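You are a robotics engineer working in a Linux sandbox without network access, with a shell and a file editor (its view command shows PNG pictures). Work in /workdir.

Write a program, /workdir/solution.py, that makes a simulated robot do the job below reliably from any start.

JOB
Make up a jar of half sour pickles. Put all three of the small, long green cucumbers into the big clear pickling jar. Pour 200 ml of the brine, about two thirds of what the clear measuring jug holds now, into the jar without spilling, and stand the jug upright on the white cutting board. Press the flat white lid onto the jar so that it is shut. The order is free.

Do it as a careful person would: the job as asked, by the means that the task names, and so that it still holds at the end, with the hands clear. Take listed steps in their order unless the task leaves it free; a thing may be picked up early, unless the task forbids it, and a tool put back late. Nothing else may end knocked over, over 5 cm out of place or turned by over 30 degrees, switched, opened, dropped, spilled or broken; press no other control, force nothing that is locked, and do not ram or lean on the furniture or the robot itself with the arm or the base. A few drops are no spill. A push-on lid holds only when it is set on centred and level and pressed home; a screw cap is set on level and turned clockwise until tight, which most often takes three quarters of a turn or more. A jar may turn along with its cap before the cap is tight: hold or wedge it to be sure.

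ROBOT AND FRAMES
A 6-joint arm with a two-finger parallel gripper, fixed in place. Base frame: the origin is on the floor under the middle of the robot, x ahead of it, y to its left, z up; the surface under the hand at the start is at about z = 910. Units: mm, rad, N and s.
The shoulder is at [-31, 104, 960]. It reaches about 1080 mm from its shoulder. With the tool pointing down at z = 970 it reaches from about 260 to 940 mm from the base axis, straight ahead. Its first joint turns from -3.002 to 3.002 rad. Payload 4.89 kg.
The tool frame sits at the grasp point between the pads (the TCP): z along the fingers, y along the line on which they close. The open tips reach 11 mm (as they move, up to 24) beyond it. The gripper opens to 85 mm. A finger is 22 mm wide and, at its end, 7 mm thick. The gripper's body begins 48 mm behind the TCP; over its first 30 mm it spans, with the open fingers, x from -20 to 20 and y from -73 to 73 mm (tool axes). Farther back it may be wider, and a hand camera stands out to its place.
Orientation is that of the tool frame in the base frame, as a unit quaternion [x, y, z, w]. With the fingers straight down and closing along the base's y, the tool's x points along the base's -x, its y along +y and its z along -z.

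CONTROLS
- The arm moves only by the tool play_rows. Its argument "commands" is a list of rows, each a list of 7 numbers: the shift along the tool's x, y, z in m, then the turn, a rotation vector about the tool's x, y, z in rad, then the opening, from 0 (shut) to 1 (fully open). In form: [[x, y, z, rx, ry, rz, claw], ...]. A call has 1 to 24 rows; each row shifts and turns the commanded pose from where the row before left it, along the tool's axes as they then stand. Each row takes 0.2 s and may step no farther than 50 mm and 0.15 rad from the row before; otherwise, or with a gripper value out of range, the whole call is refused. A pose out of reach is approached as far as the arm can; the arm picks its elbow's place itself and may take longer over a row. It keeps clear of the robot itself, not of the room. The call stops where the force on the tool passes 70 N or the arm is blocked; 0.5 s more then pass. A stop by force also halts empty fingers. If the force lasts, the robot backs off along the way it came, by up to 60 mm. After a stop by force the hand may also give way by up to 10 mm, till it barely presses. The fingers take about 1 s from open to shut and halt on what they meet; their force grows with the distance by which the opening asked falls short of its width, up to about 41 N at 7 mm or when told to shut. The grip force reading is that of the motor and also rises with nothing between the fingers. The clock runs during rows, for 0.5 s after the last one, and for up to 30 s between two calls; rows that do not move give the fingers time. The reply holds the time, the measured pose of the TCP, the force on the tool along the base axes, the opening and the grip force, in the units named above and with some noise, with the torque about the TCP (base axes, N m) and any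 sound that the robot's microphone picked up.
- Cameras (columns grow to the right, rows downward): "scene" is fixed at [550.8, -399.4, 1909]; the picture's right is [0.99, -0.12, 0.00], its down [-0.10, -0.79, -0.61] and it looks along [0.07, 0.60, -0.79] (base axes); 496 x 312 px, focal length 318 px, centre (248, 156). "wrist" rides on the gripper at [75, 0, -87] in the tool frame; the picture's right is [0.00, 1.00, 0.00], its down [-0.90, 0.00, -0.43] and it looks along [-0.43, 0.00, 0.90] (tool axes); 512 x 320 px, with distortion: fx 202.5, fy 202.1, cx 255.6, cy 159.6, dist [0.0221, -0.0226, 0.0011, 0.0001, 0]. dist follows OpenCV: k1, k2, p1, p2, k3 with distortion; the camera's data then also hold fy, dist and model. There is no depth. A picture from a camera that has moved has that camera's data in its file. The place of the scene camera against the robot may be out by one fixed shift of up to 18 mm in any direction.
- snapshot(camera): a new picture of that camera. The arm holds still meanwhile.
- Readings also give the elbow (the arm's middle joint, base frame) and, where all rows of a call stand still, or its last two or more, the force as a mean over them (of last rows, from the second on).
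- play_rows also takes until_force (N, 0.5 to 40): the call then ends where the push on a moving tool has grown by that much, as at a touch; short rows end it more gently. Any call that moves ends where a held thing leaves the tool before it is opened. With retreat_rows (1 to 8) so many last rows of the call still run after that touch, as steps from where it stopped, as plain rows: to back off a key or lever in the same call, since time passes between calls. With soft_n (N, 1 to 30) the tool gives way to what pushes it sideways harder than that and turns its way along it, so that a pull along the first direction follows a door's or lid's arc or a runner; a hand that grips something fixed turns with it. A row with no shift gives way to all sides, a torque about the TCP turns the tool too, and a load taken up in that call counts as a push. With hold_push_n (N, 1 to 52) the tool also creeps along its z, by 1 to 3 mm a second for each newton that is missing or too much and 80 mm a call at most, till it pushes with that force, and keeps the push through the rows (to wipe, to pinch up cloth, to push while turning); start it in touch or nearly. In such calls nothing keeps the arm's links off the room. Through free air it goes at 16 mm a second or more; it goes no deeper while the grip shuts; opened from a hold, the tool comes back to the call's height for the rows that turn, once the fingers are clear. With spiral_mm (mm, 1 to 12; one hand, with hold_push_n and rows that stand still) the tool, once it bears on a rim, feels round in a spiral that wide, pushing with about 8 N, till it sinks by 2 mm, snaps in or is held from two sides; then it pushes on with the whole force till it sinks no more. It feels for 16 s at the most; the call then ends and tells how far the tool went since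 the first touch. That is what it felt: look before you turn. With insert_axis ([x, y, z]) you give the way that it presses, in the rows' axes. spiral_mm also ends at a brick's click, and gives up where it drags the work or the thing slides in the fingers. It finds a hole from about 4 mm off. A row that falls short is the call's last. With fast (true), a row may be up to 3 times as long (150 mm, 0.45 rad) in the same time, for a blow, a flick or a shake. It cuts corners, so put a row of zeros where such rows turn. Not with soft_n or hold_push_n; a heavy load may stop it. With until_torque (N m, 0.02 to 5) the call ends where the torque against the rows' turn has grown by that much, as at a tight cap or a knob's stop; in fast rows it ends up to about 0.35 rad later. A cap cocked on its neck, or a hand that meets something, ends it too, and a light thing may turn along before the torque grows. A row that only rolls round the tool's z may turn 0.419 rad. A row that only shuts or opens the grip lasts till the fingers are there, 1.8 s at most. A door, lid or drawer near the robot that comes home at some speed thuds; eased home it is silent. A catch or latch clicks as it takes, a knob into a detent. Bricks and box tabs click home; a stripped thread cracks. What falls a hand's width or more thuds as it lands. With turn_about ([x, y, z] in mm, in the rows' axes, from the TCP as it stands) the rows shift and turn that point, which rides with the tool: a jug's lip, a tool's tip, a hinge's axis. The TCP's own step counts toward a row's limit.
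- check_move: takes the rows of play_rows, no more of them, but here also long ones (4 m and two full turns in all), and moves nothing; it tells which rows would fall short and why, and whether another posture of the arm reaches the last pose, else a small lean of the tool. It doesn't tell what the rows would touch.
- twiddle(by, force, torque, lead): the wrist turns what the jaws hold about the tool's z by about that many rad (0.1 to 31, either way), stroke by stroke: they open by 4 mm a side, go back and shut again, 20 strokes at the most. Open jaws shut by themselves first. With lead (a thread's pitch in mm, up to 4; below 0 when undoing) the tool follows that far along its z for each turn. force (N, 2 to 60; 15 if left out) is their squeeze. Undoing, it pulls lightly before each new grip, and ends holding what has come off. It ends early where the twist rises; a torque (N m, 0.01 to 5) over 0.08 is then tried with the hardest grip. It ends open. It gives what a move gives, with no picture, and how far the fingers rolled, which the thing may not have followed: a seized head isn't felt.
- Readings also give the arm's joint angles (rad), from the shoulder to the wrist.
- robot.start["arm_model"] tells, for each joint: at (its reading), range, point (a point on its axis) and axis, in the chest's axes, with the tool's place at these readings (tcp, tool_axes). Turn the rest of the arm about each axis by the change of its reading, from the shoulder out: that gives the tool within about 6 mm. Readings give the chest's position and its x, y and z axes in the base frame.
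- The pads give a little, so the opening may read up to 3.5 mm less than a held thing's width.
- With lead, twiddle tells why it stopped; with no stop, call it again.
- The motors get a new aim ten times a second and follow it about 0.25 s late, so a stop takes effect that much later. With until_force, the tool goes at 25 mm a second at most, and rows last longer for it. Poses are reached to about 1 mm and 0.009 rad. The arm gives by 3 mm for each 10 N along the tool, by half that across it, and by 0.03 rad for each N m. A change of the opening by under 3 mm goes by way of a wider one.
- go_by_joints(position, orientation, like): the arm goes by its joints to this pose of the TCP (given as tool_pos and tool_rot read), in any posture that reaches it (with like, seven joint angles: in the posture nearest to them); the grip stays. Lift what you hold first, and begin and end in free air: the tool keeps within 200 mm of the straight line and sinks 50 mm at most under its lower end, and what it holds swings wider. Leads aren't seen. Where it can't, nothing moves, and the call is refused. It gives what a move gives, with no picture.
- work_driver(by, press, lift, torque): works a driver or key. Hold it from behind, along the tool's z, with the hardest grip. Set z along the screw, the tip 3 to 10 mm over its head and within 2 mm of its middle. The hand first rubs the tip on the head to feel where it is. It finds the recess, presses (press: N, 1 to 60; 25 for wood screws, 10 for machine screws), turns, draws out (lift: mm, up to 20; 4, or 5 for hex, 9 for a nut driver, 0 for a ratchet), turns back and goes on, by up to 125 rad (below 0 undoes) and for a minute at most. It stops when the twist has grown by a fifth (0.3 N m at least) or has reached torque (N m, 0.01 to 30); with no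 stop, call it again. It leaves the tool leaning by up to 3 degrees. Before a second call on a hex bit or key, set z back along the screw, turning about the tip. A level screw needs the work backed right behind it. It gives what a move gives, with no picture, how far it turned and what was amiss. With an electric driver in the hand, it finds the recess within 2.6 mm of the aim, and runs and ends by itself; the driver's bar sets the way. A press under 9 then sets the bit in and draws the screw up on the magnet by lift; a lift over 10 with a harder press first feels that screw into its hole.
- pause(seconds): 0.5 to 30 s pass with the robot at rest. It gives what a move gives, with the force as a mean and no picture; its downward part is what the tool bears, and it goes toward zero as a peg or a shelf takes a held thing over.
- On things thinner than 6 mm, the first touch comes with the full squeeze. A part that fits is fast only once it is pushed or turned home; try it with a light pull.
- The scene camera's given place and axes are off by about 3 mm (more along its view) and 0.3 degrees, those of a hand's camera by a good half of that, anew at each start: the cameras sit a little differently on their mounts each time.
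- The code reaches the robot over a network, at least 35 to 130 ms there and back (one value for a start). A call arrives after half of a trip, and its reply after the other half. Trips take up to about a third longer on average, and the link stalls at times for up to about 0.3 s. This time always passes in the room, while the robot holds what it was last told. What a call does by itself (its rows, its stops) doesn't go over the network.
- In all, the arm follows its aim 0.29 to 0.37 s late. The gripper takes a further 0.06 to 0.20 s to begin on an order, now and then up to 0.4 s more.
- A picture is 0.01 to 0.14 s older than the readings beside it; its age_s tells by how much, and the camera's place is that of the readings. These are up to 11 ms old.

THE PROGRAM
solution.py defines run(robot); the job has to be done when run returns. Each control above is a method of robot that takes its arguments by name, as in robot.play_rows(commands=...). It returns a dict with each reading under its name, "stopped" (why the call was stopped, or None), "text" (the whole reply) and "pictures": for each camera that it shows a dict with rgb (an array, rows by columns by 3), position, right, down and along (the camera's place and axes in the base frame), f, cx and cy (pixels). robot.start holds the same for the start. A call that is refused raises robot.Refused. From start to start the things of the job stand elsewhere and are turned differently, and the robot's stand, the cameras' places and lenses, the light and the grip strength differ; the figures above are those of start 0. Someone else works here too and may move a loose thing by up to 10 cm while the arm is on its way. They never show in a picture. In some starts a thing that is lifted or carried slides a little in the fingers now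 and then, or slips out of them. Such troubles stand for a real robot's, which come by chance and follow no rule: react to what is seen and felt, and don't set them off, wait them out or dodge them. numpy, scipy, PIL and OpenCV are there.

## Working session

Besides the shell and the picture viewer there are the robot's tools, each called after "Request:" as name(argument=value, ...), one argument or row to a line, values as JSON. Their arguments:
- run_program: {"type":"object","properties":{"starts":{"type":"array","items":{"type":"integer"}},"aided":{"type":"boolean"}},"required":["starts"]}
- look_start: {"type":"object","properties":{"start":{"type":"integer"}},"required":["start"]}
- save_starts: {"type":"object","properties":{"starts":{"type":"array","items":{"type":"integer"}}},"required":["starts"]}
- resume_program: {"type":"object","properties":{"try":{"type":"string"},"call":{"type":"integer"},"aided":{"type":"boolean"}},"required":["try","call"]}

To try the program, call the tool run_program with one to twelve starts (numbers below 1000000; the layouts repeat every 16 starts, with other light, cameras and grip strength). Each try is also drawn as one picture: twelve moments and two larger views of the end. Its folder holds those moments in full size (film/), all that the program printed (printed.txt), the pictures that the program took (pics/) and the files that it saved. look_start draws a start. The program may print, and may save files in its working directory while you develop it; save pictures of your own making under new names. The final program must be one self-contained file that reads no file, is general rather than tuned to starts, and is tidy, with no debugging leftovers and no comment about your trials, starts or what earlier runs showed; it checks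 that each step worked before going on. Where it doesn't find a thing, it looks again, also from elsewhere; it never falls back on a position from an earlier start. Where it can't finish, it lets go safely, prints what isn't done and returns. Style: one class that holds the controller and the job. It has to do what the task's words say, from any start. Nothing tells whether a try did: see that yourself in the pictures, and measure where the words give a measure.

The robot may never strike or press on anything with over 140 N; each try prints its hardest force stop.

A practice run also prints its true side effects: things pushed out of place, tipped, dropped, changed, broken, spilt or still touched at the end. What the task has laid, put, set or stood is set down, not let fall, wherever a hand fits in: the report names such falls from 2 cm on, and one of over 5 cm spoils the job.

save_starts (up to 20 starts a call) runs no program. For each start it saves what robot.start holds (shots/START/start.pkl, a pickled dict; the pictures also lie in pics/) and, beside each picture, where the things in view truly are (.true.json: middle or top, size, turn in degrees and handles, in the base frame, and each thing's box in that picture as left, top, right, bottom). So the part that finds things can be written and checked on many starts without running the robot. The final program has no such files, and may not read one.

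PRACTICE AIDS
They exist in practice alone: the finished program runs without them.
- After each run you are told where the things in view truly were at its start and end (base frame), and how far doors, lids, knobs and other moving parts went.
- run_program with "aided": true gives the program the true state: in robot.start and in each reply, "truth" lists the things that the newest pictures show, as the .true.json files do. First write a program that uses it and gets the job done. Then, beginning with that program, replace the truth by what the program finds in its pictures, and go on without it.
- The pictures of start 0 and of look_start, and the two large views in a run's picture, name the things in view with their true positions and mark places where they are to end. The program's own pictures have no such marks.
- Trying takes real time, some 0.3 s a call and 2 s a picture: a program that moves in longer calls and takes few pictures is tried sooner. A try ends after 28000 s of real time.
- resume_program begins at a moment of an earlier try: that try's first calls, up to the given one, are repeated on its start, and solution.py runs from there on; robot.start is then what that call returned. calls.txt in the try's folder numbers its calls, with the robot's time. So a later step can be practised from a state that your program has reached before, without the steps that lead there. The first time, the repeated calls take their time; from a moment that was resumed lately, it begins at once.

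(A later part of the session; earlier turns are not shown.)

```bash
cd /workdir && cat src/15_see.py src/20_look.py
```

```text
    # ------------------------------------------------------------------ reading pictures

    def camera(self, picture):
        """The camera's place and its axes (as columns) for a picture, with the error of its mount taken out."""
        axes = np.column_stack([picture["right"], picture["down"], picture["along"]])
        return picture["position"] + axes @ self.mount[:3], axes @ Rotation.from_rotvec(self.mount[3:]).as_matrix()

    def project(self, picture, points):
        """The columns and rows at which a picture shows these points; -9 for those out of its view."""
        eye, axes = self.camera(picture)
        x, y, depth = np.moveaxis((points - eye) @ axes, -1, 0)
        x, y = x / np.maximum(depth, 1e-3), y / np.maximum(depth, 1e-3)
        square = np.minimum(x * x + y * y, 9)
        k1, k2, p1, p2, k3 = picture["dist"]
        scale = 1 + square * (k1 + square * (k2 + square * k3))
        column = picture["cx"] + picture["f"] * (x * scale + 2 * p1 * x * y + p2 * (square + 2 * x * x))
        row = picture["cy"] + picture["fy"] * (y * scale + 2 * p2 * x * y + p1 * (square + 2 * y * y))
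        return [np.where((square < 2.6) & (depth > 1), pixel, -9).astype(np.float32) for pixel in (column, row)]

    def develop(self, picture):
        """Adds a picture's lightness, paleness and greenness, as logarithms and blank where the hand is."""
        colour = np.log(picture["rgb"].astype(np.float32) + 6)
        rows, columns = np.indices(colour.shape[:2])
        right, down = (columns - picture["cx"]) / picture["f"], (rows - picture["cy"]) / picture["fy"]
        tip = 26 - 0.15 * self.width
        for face in (-13, 0, 14):
            depth = (CAMERA_AT[0] - face) / np.maximum(np.sin(CAMERA_LEAN) + down * np.cos(CAMERA_LEAN), 1e-3)
            z = CAMERA_AT[2] + depth * (np.cos(CAMERA_LEAN) - down * np.sin(CAMERA_LEAN))
            beside = np.abs(depth * right) - self.width / 2
            colour[(z < -46) | ((z < tip) & (beside > -3) & (beside < 12 + 0.42 * (tip - z)))] = np.nan
        red, green, blue = np.moveaxis(colour - np.nanmedian(colour, axis=(0, 1)), -1, 0)
        return dict(picture, light=(red + green + blue) / 3, pale=blue - red, green=colour[..., 1] - colour[..., 0])

    def sample(self, picture, layer, points):
        """What a layer of a picture shows at an array (n, m, 3) of points; nan where it shows nothing."""
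        return cv2.remap(picture[layer], *self.project(picture, points), cv2.INTER_LINEAR, borderValue=np.nan)

    @staticmethod
    def grid(middle, half, step):
        """A level square of points about middle; x grows with the columns and y with the rows."""
        ticks = step * np.arange(-(half // step), half // step + 1)
        return middle + np.stack([*np.meshgrid(ticks, ticks), np.zeros((len(ticks),) * 2)], axis=-1)

    @staticmethod
    def match(layer, kernel):
        """The kernel's response at each place of a layer, in which blanks count as nothing."""
        return cv2.filter2D(np.nan_to_num(layer).astype(np.float32), -1, kernel.astype(np.float32),
                            borderType=cv2.BORDER_CONSTANT)

    def contrast(self, pictures, layer, outline, *profiles):
        """How well the pictures show all of these profiles (weights by distance outward) across an outline.

        outline gives, for the camera's place, points along the outline and their outward normals.
        """
        profiles, steps = [np.array(list(profile.items()), float).T for profile in profiles], []
        for picture in pictures:
            points, normals = outline(picture["position"])
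            steps.append(np.min([weights @ self.sample(picture, layer, points + offsets[:, None, None] * normals)
                                 for offsets, weights in profiles], axis=0))
        seen = np.isfinite(steps).sum()
        return float(np.nansum(np.tanh(np.array(steps) / 0.6)) / max(seen, 0.7 * len(points)))

    @staticmethod
    def climb(score, start, steps):
        """The place near start where a score is highest, and that score."""
        simplex = np.vstack([np.zeros(len(start)), np.eye(len(start))])
        best = optimize.minimize(lambda x: -score(start + x * steps), simplex[0], method="Nelder-Mead",
                                 options={"initial_simplex": simplex, "xatol": 0.03, "fatol": 1.0})
        return start + best.x * steps, -float(best.fun)

    def calibrate(self, pictures, middle):
        """Finds the error of the camera's mount: all pictures have to agree on the grain of the counter."""
        points = self.grid(at_height(middle, COUNTER_Z), 330, 1.5)
        views = []
        for picture in pictures:
            light = self.sample(picture, "light", points)
            grain = light - cv2.GaussianBlur(light, (15, 15), 4)
            views.append((picture, np.uint8(np.clip(128 + 200 * np.nan_to_num(grain), 0, 255)), np.isfinite(grain)))

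        def effect(picture, spots):
            eye, axes = self.camera(picture)
            rays = spots - eye
            shifts = np.array([0 * rays + axis for axis in axes.T] + [np.cross(axis, rays) for axis in axes.T])
            return (shifts - rays * shifts[..., 2:] / rays[:, 2:])[..., :2].reshape(6, -1).T

        effects, misses = [np.zeros((0, 6))], [np.zeros(0)]
        for (a, grain_a, seen_a), (b, grain_b, seen_b) in itertools.combinations(views, 2):
            both = cv2.erode(np.uint8(seen_a & seen_b), np.ones((25, 25)))
            marks = cv2.goodFeaturesToTrack(grain_a, 150, 0.02, 14, mask=both)
            if marks is not None:
                moved, found, unlike = cv2.calcOpticalFlowPyrLK(grain_a, grain_b, marks, None, maxLevel=2)
                good = (found[:, 0] > 0) & (unlike[:, 0] < 16)
                spots = points[0, 0] + 1.5 * np.pad(marks[good, 0], ((0, 0), (0, 1)))
                effects.append(effect(a, spots) - effect(b, spots))
                misses.append(1.5 * (moved - marks)[good].ravel())
        usual = np.array([2.0, 2.0, 2.0, 0.003, 0.003, 0.003])
        effects, misses = np.vstack(effects) * usual, np.concatenate(misses)
        error = np.zeros(6)
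        for tolerance in np.geomspace(5, 0.4, 12):
            weights = 1 / (1 + ((effects @ error - misses) / tolerance) ** 2) ** 2
            pull = effects.T * weights @ misses - self.mount / usual
            error = np.linalg.solve(effects.T * weights @ effects + np.eye(6), pull)
        self.mount = self.mount + error * usual

    def spot_board(self, pictures):
        """The middle of the pale rectangle of the cutting board, the angle of its length, and how plain it is."""
        points = self.grid(np.array([500.0, 300.0, BOARD_Z]), 800, 8)
        pale = np.fmin.reduce([self.sample(picture, "pale", points) for picture in pictures])
        pale = np.clip(pale, 0, 0.3) - 0.15
        near, found = self.grid(np.zeros(3), 300, 8), []
        for angle in np.arange(0, np.pi, 0.05):
            beyond = np.maximum(np.abs(near @ heading(angle)) - BOARD_SIZE[0] / 2,
                                np.abs(near @ heading(angle + np.pi / 2)) - BOARD_SIZE[1] / 2)
            fit = self.match(pale, 1.0 * ((beyond < 0) & (beyond > -60)) - 1.5 * ((beyond > 0) & (beyond < 30)))
            found.append((fit.max(), *points.reshape(-1, 3)[fit.argmax(), :2], angle))

        def edges(place):
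            normals = np.repeat([heading(place[2] + k * np.pi / 2) for k in range(4)], 40, axis=0)
            sizes = np.repeat([BOARD_SIZE, BOARD_SIZE[::-1]] * 2, 40, axis=0)
            across = np.tile(np.linspace(-0.42, 0.42, 40), 4)[:, None] * np.cross(UP, normals)
            points = at_height(place, BOARD_Z) + normals * sizes[:, :1] / 2 + across * sizes[:, 1:]
            return self.contrast(pictures, "pale", lambda eye: (points, normals), {-6: 0.5, -2: 0.5, 2: -0.5, 6: -0.5})

        place, score = self.climb(edges, np.array(max(found)[1:]), np.array([6, 6, 0.025]))
        return at_height(place, BOARD_Z), place[2], score

    def peaks(self, fit, points, count):
        """The best few places of a map, each well apart from the others."""
        places = []
        for _ in range(count):
            places.append(points.reshape(-1, 3)[fit.argmax()])
            fit = np.where(np.linalg.norm(points - places[-1], axis=-1) < 30, -np.inf, fit)
        return places

    def rings(self, pictures, middle, reach, radius, band, count):
        """The places, within reach of middle, where the pictures best show a dark level ring."""
        points, near = self.grid(middle, reach + radius + 8, 2), self.grid(np.zeros(3), radius + 8, 2)
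        ring = np.clip((band - np.abs(np.linalg.norm(near, axis=-1) - radius)) / 2 + 0.5, 0, 1)
        ring, angle = ring / ring.sum(), 2 * np.arctan2(near[..., 1], near[..., 0])
        fit = cover = 0
        for picture in pictures:
            light = cv2.GaussianBlur(self.sample(picture, "light", points), (5, 5), 0.7)
            xx, yy, xy = [cv2.Sobel(light, -1, *order, ksize=3) for order in ((2, 0), (0, 2), (1, 1))]
            strength = np.hypot(xx - yy, 2 * xy)
            if np.isfinite(strength).any():
                weight = (xx + yy > 0) / (strength + np.nanmedian(strength) + 1e-6)
                fit += self.match((xx - yy) * weight, ring * np.cos(angle))
                fit += self.match(2 * xy * weight, ring * np.sin(angle))
                cover += self.match(np.isfinite(strength), ring)
        within = np.linalg.norm(points - middle, axis=-1) <= reach
        return self.peaks(np.where(within, fit / np.sqrt(np.maximum(cover, 1)), -np.inf), points, count)

    def spot_jar(self, pictures, near, reach):
        """Likely places of the jar, best first, with their scores: its near lip is a dark crescent."""
        rim = COUNTER_Z + JAR_HEIGHT

        def lip(place):
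            def outline(eye):
                outward = heading(bearing(eye[:2] - place) + np.linspace(-1.35, 1.35, 50))
                across = 2.6 * outward - 2.5 * UP
                return at_height(place, rim) + JAR_MOUTH * outward + across, across
            dark = {-0.5: -0.5, 0.5: -0.5}
            return self.contrast(pictures, "light", outline, {-1.9: 0.5, -1.4: 0.5, **dark}, {1.9: 0.5, 1.4: 0.5, **dark})

        found = [self.climb(lip, place[:2], np.array([2.0, 2.0]))
                 for place in self.rings(pictures, at_height(near, rim), reach, JAR_MOUTH + 2, 4, 5)]
        return sorted([(score, at_height(place, COUNTER_Z)) for place, score in found], key=lambda f: -f[0])

    def spot_jug(self, pictures, near, reach):
        """Likely places and spout angles of the jug, best first, with their scores: its rim is a dark line."""
        angles = compass(120)
        radii = JUG_RIM + (JUG_SPOUT - JUG_RIM) / (1 + (angles / 0.29) ** 2) ** 1.3 * np.exp(-(angles / 0.6) ** 4)
        top = near[2] + JUG_HEIGHT

        def rim(place):
            normals = heading(place[2] + angles)
            points = at_height(place, top) + radii[:, None] * normals
            return max(self.contrast([picture], "light", lambda eye: (points, normals), {-3.5: 1, 0: -1}, {3.5: 1, 0: -1})
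                       for picture in pictures)

        found = []
        for place in self.rings(pictures, at_height(near, top), reach, JUG_RIM, 2, 5):
            place = self.climb(lambda xy: sum(rim([*xy, a]) for a in (0, 2, 4)), place[:2], np.array([1.5, 1.5]))[0]
            start = max(([*place, angle] for angle in angles[::2]), key=rim)
            place, score = self.climb(rim, np.array(start), np.array([1, 1, 0.04]))
            found.append((score * (apart(place, self.jar) > 60), at_height(place, near[2]), wrap(place[2])))
        return sorted(found, key=lambda f: -f[0])

    def spot_lid(self, pictures, near, reach):
        """Likely places of the lid, a pale disc with its foot as high as near, best first, with their scores."""
        points = self.grid(near + LID_HEIGHT * UP, reach + 90, 4)
        radius = np.linalg.norm(self.grid(np.zeros(3), 84, 4), axis=-1)
        pale = np.clip(np.fmin.reduce([self.sample(picture, "pale", points) for picture in pictures]), 0, 0.3) - 0.15
        fit = self.match(pale, 1.0 * (radius < LID_RADIUS) - 1.5 * (np.abs(radius - LID_RADIUS - 11) < 9))
        normals = heading(compass(90))

        def edge(place):
            def outline(eye):
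                foot = at_height(place, near[2]) + LID_RADIUS * normals
                return foot + np.outer(((eye - foot) * normals).sum(axis=1) < 0, (LID_HEIGHT - 1) * UP), normals
            return self.contrast(pictures, "pale", outline, {-4: 0.5, -1.5: 0.5, 1.5: -0.5, 4: -0.5})

        fit[np.linalg.norm((points - near)[..., :2], axis=-1) > reach] = -np.inf
        found = [self.climb(edge, place[:2], np.array([3.0, 3.0])) for place in self.peaks(fit, points, 3)]
        return sorted([(score, at_height(place, near[2])) for place, score in found], key=lambda f: -f[0])

    def surface(self, place):
        """The height of the board or the counter at a place."""
        offset = at_height(place, BOARD_Z) - self.board
        on_board = abs(offset @ self.along) < BOARD_SIZE[0] / 2 and abs(offset @ self.into) < BOARD_SIZE[1] / 2
        return BOARD_Z if on_board else COUNTER_Z

    def spot_cucumbers(self, picture, near, reach):
        """The middles and angles of the long, dark green things that lie about near."""
        points = self.grid(at_height(near, self.surface(near) + CUCUMBER_RADIUS), reach + 50, 1.5)
        green = cv2.GaussianBlur(self.sample(picture, "green", points), (5, 5), 1) - self.white
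        light = self.sample(picture, "light", points)
        dark = light < np.percentile(np.nan_to_num(light), 90) - 0.35
        blobs = ndimage.binary_fill_holes(ndimage.binary_closing((green > 0.04) & dark, iterations=2))
        labels, count = ndimage.label(ndimage.binary_opening(blobs, iterations=4))
        found = []
        for blob in [labels == label for label in range(1, count + 1)]:
            spreads, axes = np.linalg.eigh(np.cov(points[blob][:, :2].T))
            width, length = np.sqrt(spreads * 13.5)
            middle = points[blob].mean(axis=0)
            whole = np.isfinite(green[ndimage.binary_dilation(blob, iterations=2)]).all()
            shaped = 55 < length < 125 and 18 < width < 50 and length > 1.6 * width
            if whole and shaped and green[blob].mean() > 0.08 and apart(middle, near) < reach:
                found.append((middle, bearing(axes[:, 1])))
        return found

    def spot_edge(self, picture, near):
        """The point of the counter's front edge before near, where the grain ends, and how plain that is."""
        guess = at_height(near + self.into * (FRONT - (near - self.board) @ self.into), COUNTER_Z)
        depths, sides = np.arange(-40, 40, 0.5), np.arange(-150.0, 150.0)
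        points = guess + depths[:, None, None] * self.into + sides[:, None] * self.along
        light = self.sample(picture, "light", points)
        light[np.linalg.norm(points - self.lid, axis=-1) < LID_RADIUS + 15] = np.nan
        grain = np.log(np.ma.median(np.ma.masked_invalid(np.abs(light[:, 3:] - light[:, :-3])), axis=1) + 0.01)
        steps = np.nan_to_num(np.convolve(grain.filled(np.nan), np.repeat([1, -1], 12) / 12, "valid"))
        return guess + (depths[11 + steps.argmax()] - 1) * self.into, float(steps.max())

    def spot_held_lid(self, picture, normal):
        """The middle and the upward normal, in the tool frame, of a lid that was pinched with this normal."""
        eye, axes = self.camera(picture)
        ring = LID_RADIUS * np.column_stack([np.cos(compass(48)), 0 * compass(48), np.sin(compass(48))])
        rims = np.vstack([ring + [0, sign * LID_HEIGHT / 2, 0] for sign in (-1, 1)])

        def slipped(slip):
            tipped = turn(np.array([slip[2], 0, slip[3]]), 1.0)
            return np.array([slip[0], 0, slip[1]]) + tipped @ LID_PINCHED, tipped

        def outline(slip):
            middle, tipped = slipped(slip)
            seen = (self.pos + (middle + rims @ tipped.T) @ self.rot.T - eye) @ axes
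            hull = cv2.convexHull(np.float32(150 * seen[:, :2] / seen[:, 2:]))[:, 0].astype(float)
            sides = np.roll(hull, -1, axis=0) - hull
            points = np.pad(hull + sides / 2, ((0, 0), (0, 1)), constant_values=150)
            normals = unit(np.column_stack([sides[:, 1], -sides[:, 0], np.zeros(len(hull))]))
            return self.contrast([picture], "pale", lambda _: (eye + points @ axes.T, normals @ axes.T),
                                 {-2.5: 0.5, -1: 0.5, 1: -0.5, 2.5: -0.5}) - 2e-3 * np.sum(slip[:2] ** 2)

        starts = [np.array([0, 0, tip, 0]) for tip in np.arange(-0.5, 0.55, 0.03)]
        middle, tipped = slipped(self.climb(outline, max(starts, key=outline), np.array([3, 3, 0.02, 0.04]))[0])
        return middle, tipped @ normal

    # ------------------------------------------------------------------ looking

    def picture(self):
        """A picture of the hand's camera, once the arm has settled."""
        self.note(self.robot.pause(seconds=0.6))
        return self.develop(self.robot.snapshot(camera="wrist")["pictures"]["wrist"])

    @staticmethod
    def aimed(eye, point, top):
        """The tool's pose with the camera at eye, and point clear above the fingers in its picture."""
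        frame = tool_axes(point - eye, np.cross(point - eye, top))
        rot = frame @ turn(np.array([0, 1, 0]), CAMERA_LEAN - 0.25)
        return eye - rot @ CAMERA_AT, rot

    def look_at(self, point, distance, others=(), lean=0.0, top=None):
        """A picture of a point from about this far and this lean off the upright, unlike the other pictures."""
        leans, sides, tops = np.array(list(itertools.product(lean + 0.17 * np.arange(6), compass(12), compass(12)))).T
        sights = UP * np.cos(leans)[:, None] + heading(sides) * np.sin(leans)[:, None]
        for far in (distance, distance + 100, distance + 200):
            joints = self.joints_for(*self.aimed(point + far * sights, point, heading(tops)))
            cost = leans + 0.15 * np.linalg.norm(joints - self.joints, axis=1) + 5.0 * (joints[:, 4] < 0.4)
            for other in others:
                cost += 2.0 * (sights @ unit(other["position"] - point) > np.cos(0.3))
            if top is not None:
                cost += 0.6 * np.abs(wrap(tops - top))
            for index in np.argsort(cost)[:np.isfinite(cost).sum()]:
                if self.clearance(joints[index], spare=40)[0] > 30:
                    self.travel(joints[index])
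                    return self.picture()
        raise RuntimeError("there is no place to look from")

    def spot_on_counter(self, along, into, z=COUNTER_Z):
        return at_height(self.board + along * self.along + into * self.into, z)

    def find_board(self):
        """Looks over the counter from high above its front, till the cutting board shows how the kitchen lies."""
        pictures = []
        for angles in ((1.05, 0.65, 0.25), (0.85, 1.3, 0.45, -0.1)):
            for angle in angles:
                eye = at_height(SHOULDER + 480 * heading(angle), 1400)
                point = at_height(SHOULDER + 720 * heading(angle), COUNTER_Z)
                self.travel(self.joints_for(*self.aimed(eye, point, -heading(angle))))
                pictures.append(self.picture())
            if self.place_board(pictures):
                return pictures
        raise RuntimeError("the cutting board is not to be seen")

    def place_board(self, pictures):
        board, angle, score = self.spot_board(pictures)
        if score > BOARD_SEEN:
            self.board, self.along = board, heading(angle) * np.sign(np.cross(UP, heading(angle)) @ board)
            self.into = np.cross(UP, self.along)
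            greens = [self.sample(picture, "green", self.grid(board, 100, 10)) for picture in pictures]
            self.white = float(np.nanmedian(greens))
        return score > BOARD_SEEN

    def survey(self):
        """Pictures of the free part of the counter, with the camera turned differently for each."""
        pictures = []
        for k, (along, into) in enumerate(((350, -230), (350, 0), (620, 0), (650, -180), (520, -280))):
            point = self.spot_on_counter(along, into, 980) + [*self.random.normal(0, 15, 2), 0]
            pictures.append(self.look_at(point, 370, top=2.4 * k + 1))
        return pictures

    @staticmethod
    def plain(score, least, off):
        """Whether a score is enough to believe; less will do for a thing seen right where it was expected."""
        return score > (0.65 * least if off < 7 else least)

    def find(self, name, spot, least, places, height, lean=0.0):
        """What a close look shows of a thing. It tries the given places first, then the whole counter."""
        if self.held is None:
            self.set_width(OPENING)
        for _ in range(3):
            for place in places:
                pictures = []
                for _ in range(3):
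                    place = at_height(place, self.surface(place))
                    pictures.append(self.look_at(place + height * UP, 240, pictures, lean))
                    score, *found = spot(pictures[-1:], place, 150)[0]
                    if self.plain(score, least, apart(found[0], place)) and apart(found[0], place) < 45:
                        self.unsure = False
                        return found
                    place = found[0] if score > 0.8 * least else place
            self.unsure = True
            places = [found[1] for found in spot(self.survey(), self.spot_on_counter(480, -100), 450)[:3]]
        raise RuntimeError(f"the {name} is not to be seen")

    def find_jar(self):
        self.jar, = self.find("jar", self.spot_jar, JAR_SEEN, [self.jar], JAR_HEIGHT, lean=0.65)

    def find_jug(self):
        self.jug, self.spout = self.find("jug", self.spot_jug, JUG_SEEN, [self.jug], JUG_HEIGHT)

    def find_lid(self):
        self.lid, = self.find("lid", self.spot_lid, LID_SEEN, [self.lid], LID_HEIGHT)

    def sees_jar(self, picture):
        """Whether a picture shows the jar; if so, its place is taken from it."""
        score, place = self.spot_jar([picture], self.jar, 130)[0]
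        seen = self.plain(score, JAR_SEEN, apart(place, self.jar))
        if seen:
            self.jar = place
        return seen

    def get_bearings(self):
        """Finds the board, the error of the camera's mount, the jar, the jug and roughly the lid."""
        overview = self.find_board()
        pictures = overview + self.survey()
        middle = self.spot_on_counter(480, -100)
        self.calibrate(pictures, middle)
        self.place_board(overview)
        self.jar = self.spot_jar(pictures, middle, 420)[0][1]
        self.jug, self.spout = self.spot_jug(pictures, middle, 420)[0][1:]
        self.lid = self.spot_lid(pictures, middle, 450)[0][1]
        self.find_jug()
        self.find_jar()
```

```bash
cd /workdir && cat src/30_cucumbers.py src/40_jug.py
```

```text
    # ------------------------------------------------------------------ the cucumbers

    def find_cucumbers(self):
        """The cucumbers outside the jar: on the board, or else wherever one has rolled to."""
        self.set_width(OPENING)
        for along, into in ((0, 0), (-90, -40), (130, 20), (380, -30), (100, -270), (400, -280), (650, -120)):
            point = self.spot_on_counter(along, into, BOARD_Z)
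            picture = self.look_at(point, 380, top=bearing(-self.into))
            self.cucumbers = [(middle, angle) for middle, angle in self.spot_cucumbers(picture, point, 300)
                              if apart(middle, self.jar) > LID_RADIUS and (middle - self.board) @ self.into < 215]
            if self.cucumbers:
                break
        return self.cucumbers

    def cucumber_grip(self, middle, angle):
        """The clearance and the pose for taking a cucumber, with the tool leaning along it if there is room."""
        grips = []
        for lean, end in itertools.product((0.6, 0.3, 0.0, -0.3, -0.5), (heading(angle), -heading(angle))):
            z = end * np.sin(lean) - UP * np.cos(lean)
            grip = middle - 14 * z, tool_axes(z, np.cross(z, end))
            room = self.room_along([shifted(grip, -80 * z), grip, shifted(grip, 70 * UP)], width=50)
            grips.append((min(room, 8) + 4 * lean - 0.1 * np.abs(self.joints_for(*grip) - self.joints).max(), room, grip))
        return max(grips, key=lambda grip: np.nan_to_num(grip[0], nan=-np.inf))[1:]

    def fetch_cucumber(self):
        """Takes the cucumber that lies most freely, squeezing no harder than it bears."""
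        lying, choices = self.cucumbers, []
        for k, cucumber in enumerate(lying):
            self.cucumbers = lying[:k] + lying[k + 1:]
            choices.append((*self.cucumber_grip(*cucumber), cucumber, self.cucumbers))
        room, grip, (middle, angle), self.cucumbers = max(choices, key=lambda choice: choice[0])
        if room < -3:
            raise RuntimeError("there is no room to take a cucumber")
        self.set_width(50)
        self.travel(self.joints_for(*shifted(grip, -80 * grip[1][:, 2])))
        seen = self.spot_cucumbers(self.picture(), middle, 20)
        if not seen:
            raise RuntimeError("the cucumber is no longer where it was")
        swing = turn(UP, wrap(2 * (seen[0][1] - angle)) / 2)
        grip = seen[0][0] + swing @ (grip[0] - middle), swing @ grip[1]
        self.move(shifted(grip, -40 * grip[1][:, 2]), exact=True)
        if self.move(grip, stride=6, touch=4) and np.linalg.norm(self.pos - grip[0]) > 6:
            raise RuntimeError("the fingers met something above the cucumber")
        asked = 34.0
        self.set_width(asked)
        while (force := self.reply["finger_force"]) < CUCUMBER_GRIP - 3:
            asked -= 3.2 if force < 2 else (CUCUMBER_GRIP - force) / 4
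            if asked < 16:
                raise RuntimeError("the fingers found no cucumber")
            self.set_width(asked)
        length = grip[1].T @ heading(seen[0][1])
        self.take("cucumber", [[*(14 * UP + offset * length), CUCUMBER_RADIUS + 2] for offset in (-32, 0, 32)])
        self.shift(70 * UP, stride=15)

    def drop_pose(self):
        """The pose in the jar's mouth at which to let a cucumber go, chosen so that the camera sees the jar on the way."""
        choices = []
        for lean, side in itertools.product((0.15, 0.3, 0.45, 0.6), heading(compass(16))):
            z = -side * np.sin(lean) - UP * np.cos(lean)
            pose = self.jar + (JAR_HEIGHT - 40 + 44 * lean) * UP - 14 * z, tool_axes(z, np.cross(z, side))
            above = shifted(pose, 100 * UP)
            if self.room_along([above, pose], ignore=("jar",)) > 20:
                choices.append((abs(lean - 0.45) + 0.1 * np.linalg.norm(self.joints_for(*above) - self.joints), pose))
        if not choices:
            raise RuntimeError("the jar's mouth is out of reach")
        return min(choices, key=lambda choice: choice[0])[1]

    def drop_cucumber(self):
        """Lets the cucumber go as deep in the jar's mouth as the hand fits."""
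        for _ in range(4):
            pose, aimed_at = self.drop_pose(), self.jar
            self.travel(self.joints_for(*shifted(pose, 100 * UP)))
            if not self.sees_jar(self.picture()):
                self.find_jar()
            elif apart(self.jar, aimed_at) < 12:
                break
        else:
            raise RuntimeError("the jar is not plainly seen")
        pose = shifted(pose, self.jar - aimed_at)
        self.move(shifted(pose, 85 * UP), exact=True)
        if self.move(pose, stride=6, touch=2.5):
            self.shift(6 * UP)
        if self.pos[2] > pose[0][2] + 22 or not self.holding():
            self.move(shifted(pose, 100 * UP))
            raise RuntimeError("the cucumber did not go into the jar's mouth")
        self.release(self.width + 9)
        self.weigh(1)
        self.move(shifted(pose, 100 * UP), stride=15)
        self.inside += 1

    def put_in_cucumbers(self):
        while self.inside < CUCUMBERS and self.find_cucumbers():
            self.fetch_cucumber()
            self.drop_cucumber()
        self.cucumbers = []

    # ------------------------------------------------------------------ the jug

    @staticmethod
    def handle_grips():
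        """Poses, in the jug's own frame (x to the spout), that pinch the handle from the side."""
        for pitch, side, camera in itertools.product((0.45, 0.3, 0.55), (1, -1), (-1, 1)):
            z = np.array([0, side * np.cos(pitch), -np.sin(pitch)])
            yield JUG_HANDLE - 10 * z, tool_axes(z, np.cross(z, camera * UP))

    @staticmethod
    def rim_grips():
        """Poses, in the jug's own frame, that pinch its wall from above, away from spout and handle."""
        angles = (1.6, -1.6, 2.1, -2.1, 1.1, -1.1, 2.6, -2.6)
        for lean, out, side in itertools.product((0, 0.3, -0.3, 0.55, -0.55), heading(np.array(angles)), (1, -1)):
            z = np.cross(UP, out) * np.sin(lean) - (UP + 0.04 * out) * np.cos(lean)
            yield (JUG_RIM - 2) * out + (JUG_HEIGHT - 15) * UP - 6 * z, tool_axes(z, side * out)

    @staticmethod
    def jug_balls(grip):
        """Balls in the tool frame that cover the jug."""
        balls = [[0, 0, 72, 56], [56, 0, 130, 17], [-85, 0, 42, 17], [-85, 0, 105, 17]]
        balls += [[*(radius * side[:2]), z, 25] for radius, z in ((29, 25), (38, 122)) for side in heading(compass(7))]
        balls = np.array(balls, float)
        return np.column_stack([(balls[:, :3] - grip[0]) @ grip[1], balls[:, 3]])

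    @staticmethod
    def holding_jug(grip, place, spout):
        """The tool's pose for the jug upright at this place."""
        return place + turn(UP, spout) @ grip[0], turn(UP, spout) @ grip[1]

    def room_at_jug(self, grip, place, spout, back):
        """The clearance of the open hand on its way from so far back to a grip on the jug, and a little up."""
        pose = self.holding_jug(grip, place, spout)
        poses = [shifted(pose, -back * pose[1][:, 2]), pose, shifted(pose, 45 * UP)]
        return self.room_along(poses, width=JUG_OPENING, load=np.zeros((0, 4)), ignore=("jug",))

    def pouring(self, grip, spout, degrees):
        """The tool's pose for the jug tipped this far, its lip as close over the jar's mouth as its body allows."""
        lip = self.jar + UP * (JAR_HEIGHT + np.interp(degrees, (0, 30, 55, 65, 75), (170, 115, 50, 30, 22)))
        lip -= heading(spout) * np.interp(degrees, (0, 30, 55, 65), (60, 45, 25, 15))
        axes = turn(UP, spout) @ turn(np.array([0, 1, 0]), np.radians(degrees))
        return lip + axes @ (grip[0] - [JUG_SPOUT, 0, JUG_HEIGHT]), axes @ grip[1]

    def pouring_side(self, grip, start, joints):
        """The spout's angle for a pour that the arm can make and get to from start, or None."""
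        how = {"width": 10, "load": self.jug_balls(grip)}
        now, choices = bearing(start[1] @ grip[1][0]), []
        for spout in compass(30):
            poses = [self.pouring(grip, spout, degrees) for degrees in (0, 30, 55, 65, 82)]
            along = self.track(poses)
            room = -np.inf if along is None else self.clearance(along, ignore=("jar", "jug"), **how).min()
            if room > 15 and np.abs(np.sin(along[:, 4])).min() > 0.25:
                choices.append((abs(wrap(spout - now)) - min(room, 50) / 30, spout, poses[0]))
        for _, spout, pose in sorted(choices, key=lambda choice: choice[0])[:6]:
            if self.level_way(start, joints, pose, 25, ignore=("jug",), **how):
                return spout
        return None

    def can_bring(self, grip, start, joints, place, spout):
        """Whether the arm can take the jug from start to just above a place."""
        above = self.holding_jug(grip, place + 45 * UP, spout)
        return bool(self.level_way(start, joints, above, 15, width=10, load=self.jug_balls(grip), ignore=("jug",)))

    def standing_place(self, grip, start, joints):
        """A place well within the board and the spout's angle for it, that the arm can get to from start; or None."""
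        now, choices = bearing(start[1] @ grip[1][0]), []
        for along, into, spout in itertools.product((-10, -70, 50), (-20, -50, 30), compass(18)):
            place = self.spot_on_counter(along, into, BOARD_Z)
            if self.room_at_jug(grip, place, spout, 90) > 12:
                choices.append((abs(wrap(spout - now)) + apart(place, self.board) / 60, place, spout))
        for _, place, spout in sorted(choices, key=lambda choice: choice[0])[:10]:
            if self.can_bring(grip, start, joints, place, spout):
                return place, spout
        return None

    def workable_grip(self, place, spout, margin):
        """A grip on the handle by which the jug can be taken from this place, poured and set on the board; or None."""
        choices = [(rank // 4 * 15 - min(room, 40), grip) for rank, grip in enumerate(self.handle_grips())
                   if (room := self.room_at_jug(grip, place, spout, 80)) > margin]
        for _, grip in sorted(choices, key=lambda choice: choice[0]):
            start = self.holding_jug(grip, place + 45 * UP, spout)
            if self.poured < BRINE_ML - BRINE_SLACK:
                side = self.pouring_side(grip, start, self.joints_for(*start))
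                start = None if side is None else self.pouring(grip, side, 0)
            if start is not None and self.standing_place(grip, start, self.joints_for(*start)):
                return grip
        return None

    def better_place(self):
        """A grip on the rim, and the place and spout angle to bring the jug to so that its handle can be taken."""
        grips = [grip for grip in self.rim_grips() if self.room_at_jug(grip, self.jug, self.spout, 60) > 12]
        places = [self.spot_on_counter(*spot) for spot in itertools.product(range(290, 750, 75), range(-300, 80, 75))]
        places += [self.spot_on_counter(along, into, BOARD_Z) for along in (-40, 30, 100) for into in (-60, 0)]
        places = [place for place in [self.jug, *places] if self.gaps(place + 90 * UP, JUG_RIM, ("jug",)) > 25]
        goals = itertools.product(places, self.spout + compass(18))
        for place, spout in sorted(goals, key=lambda goal: apart(goal[0], self.jug) / 80 + abs(goal[1] - self.spout)):
            if all(self.room_at_jug(grip, place, spout, 80) < 25 for grip in self.handle_grips()):
                continue
            for grip in [grip for grip in grips if self.room_at_jug(grip, place, spout, 60) > 12][:3]:
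                start = self.holding_jug(grip, self.jug + 45 * UP, self.spout)
                if self.can_bring(grip, start, self.joints_for(*start), place, spout):
                    if self.workable_grip(place, spout, 25):
                        return grip, place, spout
                    break
        raise RuntimeError("there is no room to take the jug")

    def lift_jug(self, grip, back, thickness):
        """Goes to a grip on the jug from so far back, shuts the fingers on a part about this thick, and lifts."""
        pose = self.holding_jug(grip, self.jug, self.spout)
        before, near = shifted(pose, -back * pose[1][:, 2]), shifted(pose, -45 * pose[1][:, 2])
        above = at_height(before[0], self.jug[2] + JUG_HEIGHT + 140), tool_axes(pose[1][:, 2] - 0.8 * UP, pose[1][:, 1])
        self.set_width(JUG_OPENING)
        self.travel(self.joints_for(*(above if self.room_along([above, before]) > 10 else before)))
        score, place, _ = self.spot_jug([self.picture()], self.jug, 130)[0]
        if score > JUG_SEEN and apart(place, self.jug) > 12:
            raise RuntimeError("the jug is no longer where it was")
        if not self.follow([before, near], stride=5, swing=0.03, touch=3):
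            self.move(near, exact=True)
            if self.move(pose, stride=4, touch=2.5) and np.linalg.norm(self.pos - pose[0]) > 4:
                self.move(pose, stride=2, touch=2.5)
        if np.linalg.norm(self.pos - pose[0]) > 8:
            raise RuntimeError("the fingers met something on their way to the jug")
        self.set_width(0)
        if not 0.5 * thickness < self.width < thickness + 6:
            raise RuntimeError("the fingers missed the jug")
        self.take("jug", self.jug_balls(grip))
        self.shift(45 * UP, stride=6)

    def set_jug_down(self, grip, place, spout, back):
        """Carries the jug to a place, lowers it till it stands, lets it go and draws the hand so far back."""
        pose = self.holding_jug(grip, place, spout)
        self.carry(shifted(pose, 45 * UP))
        self.move(shifted(pose, -6 * UP), stride=2.5, touch=5)
        if self.pos[2] > pose[0][2] + 20:
            self.shift(20 * UP)
            raise RuntimeError("something is in the way under the jug")
        self.release(JUG_OPENING)
        self.jug, self.spout = place, spout
        self.shift(-back * self.rot[:, 2], stride=8)

    def fetch_jug(self):
        """Lifts the jug by its handle, and returns the grip. Where the handle is out of reach, it first moves the jug."""
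        for _ in range(3):
            grip = self.workable_grip(self.jug, self.spout, 12)
            if grip is not None:
                self.lift_jug(grip, 80, JUG_BAR)
                return grip
            grip, place, spout = self.better_place()
            self.lift_jug(grip, 60, JUG_WALL)
            self.set_jug_down(grip, place, spout, 60)
            self.find_jug()
        raise RuntimeError("the jug's handle cannot be taken")

    def glance_at_jar(self, grip):
        """Makes sure where the jar is, by a look with the jug in the hand and only slightly tipped."""
        rim, choices = self.jar + JAR_HEIGHT * UP, []
        for side, aside, nod, lean in itertools.product(compass(18), (-0.4, 0, 0.4), (0, 0.25), (0.75, 0.9)):
            eye = rim + 300 * (UP * np.cos(lean) - heading(side) * np.sin(lean))
            rot = turn(UP, side + aside - bearing(grip[1][:, 2])) @ grip[1]
            rot = turn(heading(side + aside + np.pi / 2), nod) @ rot
            sight = (rim - eye) @ rot @ turn(np.array([0, 1, 0]), -CAMERA_LEAN)
            pose = eye - rot @ CAMERA_AT, rot
            joints = self.joints_for(*pose)
            if -0.05 < sight[0] / sight[2] < 0.5 and np.isfinite(joints).all() and self.clearance(joints)[0] > 25:
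                choices.append((np.linalg.norm(joints - self.joints) + 3 * nod + lean, pose))
        poses = (pose for _, pose in sorted(choices, key=lambda choice: choice[0]))
        for pose in itertools.islice((pose for pose in poses if self.level_way(self.pose, self.joints, pose, 25)), 5):
            self.carry(pose)
            if self.sees_jar(self.picture()):
                return
        raise RuntimeError("the jar is not plainly seen")

    def pour(self, grip):
        """Tips the jug over the jar little by little, till it is lighter by the brine that is wanted."""
        if self.full_weight is None:
            self.full_weight = self.weigh(30)
        self.glance_at_jar(grip)
        spout = self.pouring_side(grip, self.pose, self.joints)
        if spout is None:
            raise RuntimeError("there is no room to pour")
        self.carry(self.pouring(grip, spout, 0))
        degrees = 54.0
        try:
            self.follow([self.pouring(grip, spout, step) for step in (30, degrees)], stride=10, swing=0.04)
            while self.poured < BRINE_ML - BRINE_SLACK:
                degrees += np.clip(0.75 * (BRINE_ML - self.poured) / ML_PER_DEGREE, 0.5, 4)
                if degrees > 88 or not self.holding():
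                    raise RuntimeError("the brine does not run")
                self.move(self.pouring(grip, spout, degrees), swing=0.006)
                self.weigh(1.5)
                seconds = 3 if self.poured < 70 else 8 if self.poured < 125 else 20
                self.poured = (self.full_weight - self.weigh(seconds)) / NEWTON_PER_ML
        finally:
            self.follow([self.pouring(grip, spout, step) for step in (55, 30, 0) if step < degrees], 10, 0.04)

    def stand_jug(self, grip):
        found = self.standing_place(grip, self.pose, self.joints)
        if found is None:
            raise RuntimeError("there is no way to the board with the jug")
        self.set_jug_down(grip, *found, 90)

    def jug_on_board(self):
        """Looks at the jug, and tells whether all of its foot stands on the board."""
        self.find_jug()
        return all(self.surface(self.jug + JUG_RIM * side) == BOARD_Z for side in heading(compass(12)))

    def pour_and_stand_jug(self):
        if self.poured < BRINE_ML - BRINE_SLACK:
            self.find_jar()
            self.find_jug()
            grip = self.fetch_jug()
            self.pour(grip)
            self.stand_jug(grip)
        for _ in range(3):
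            if self.jug_on_board():
                return
            self.stand_jug(self.fetch_jug())
        raise RuntimeError("the jug does not stand on the board")
```

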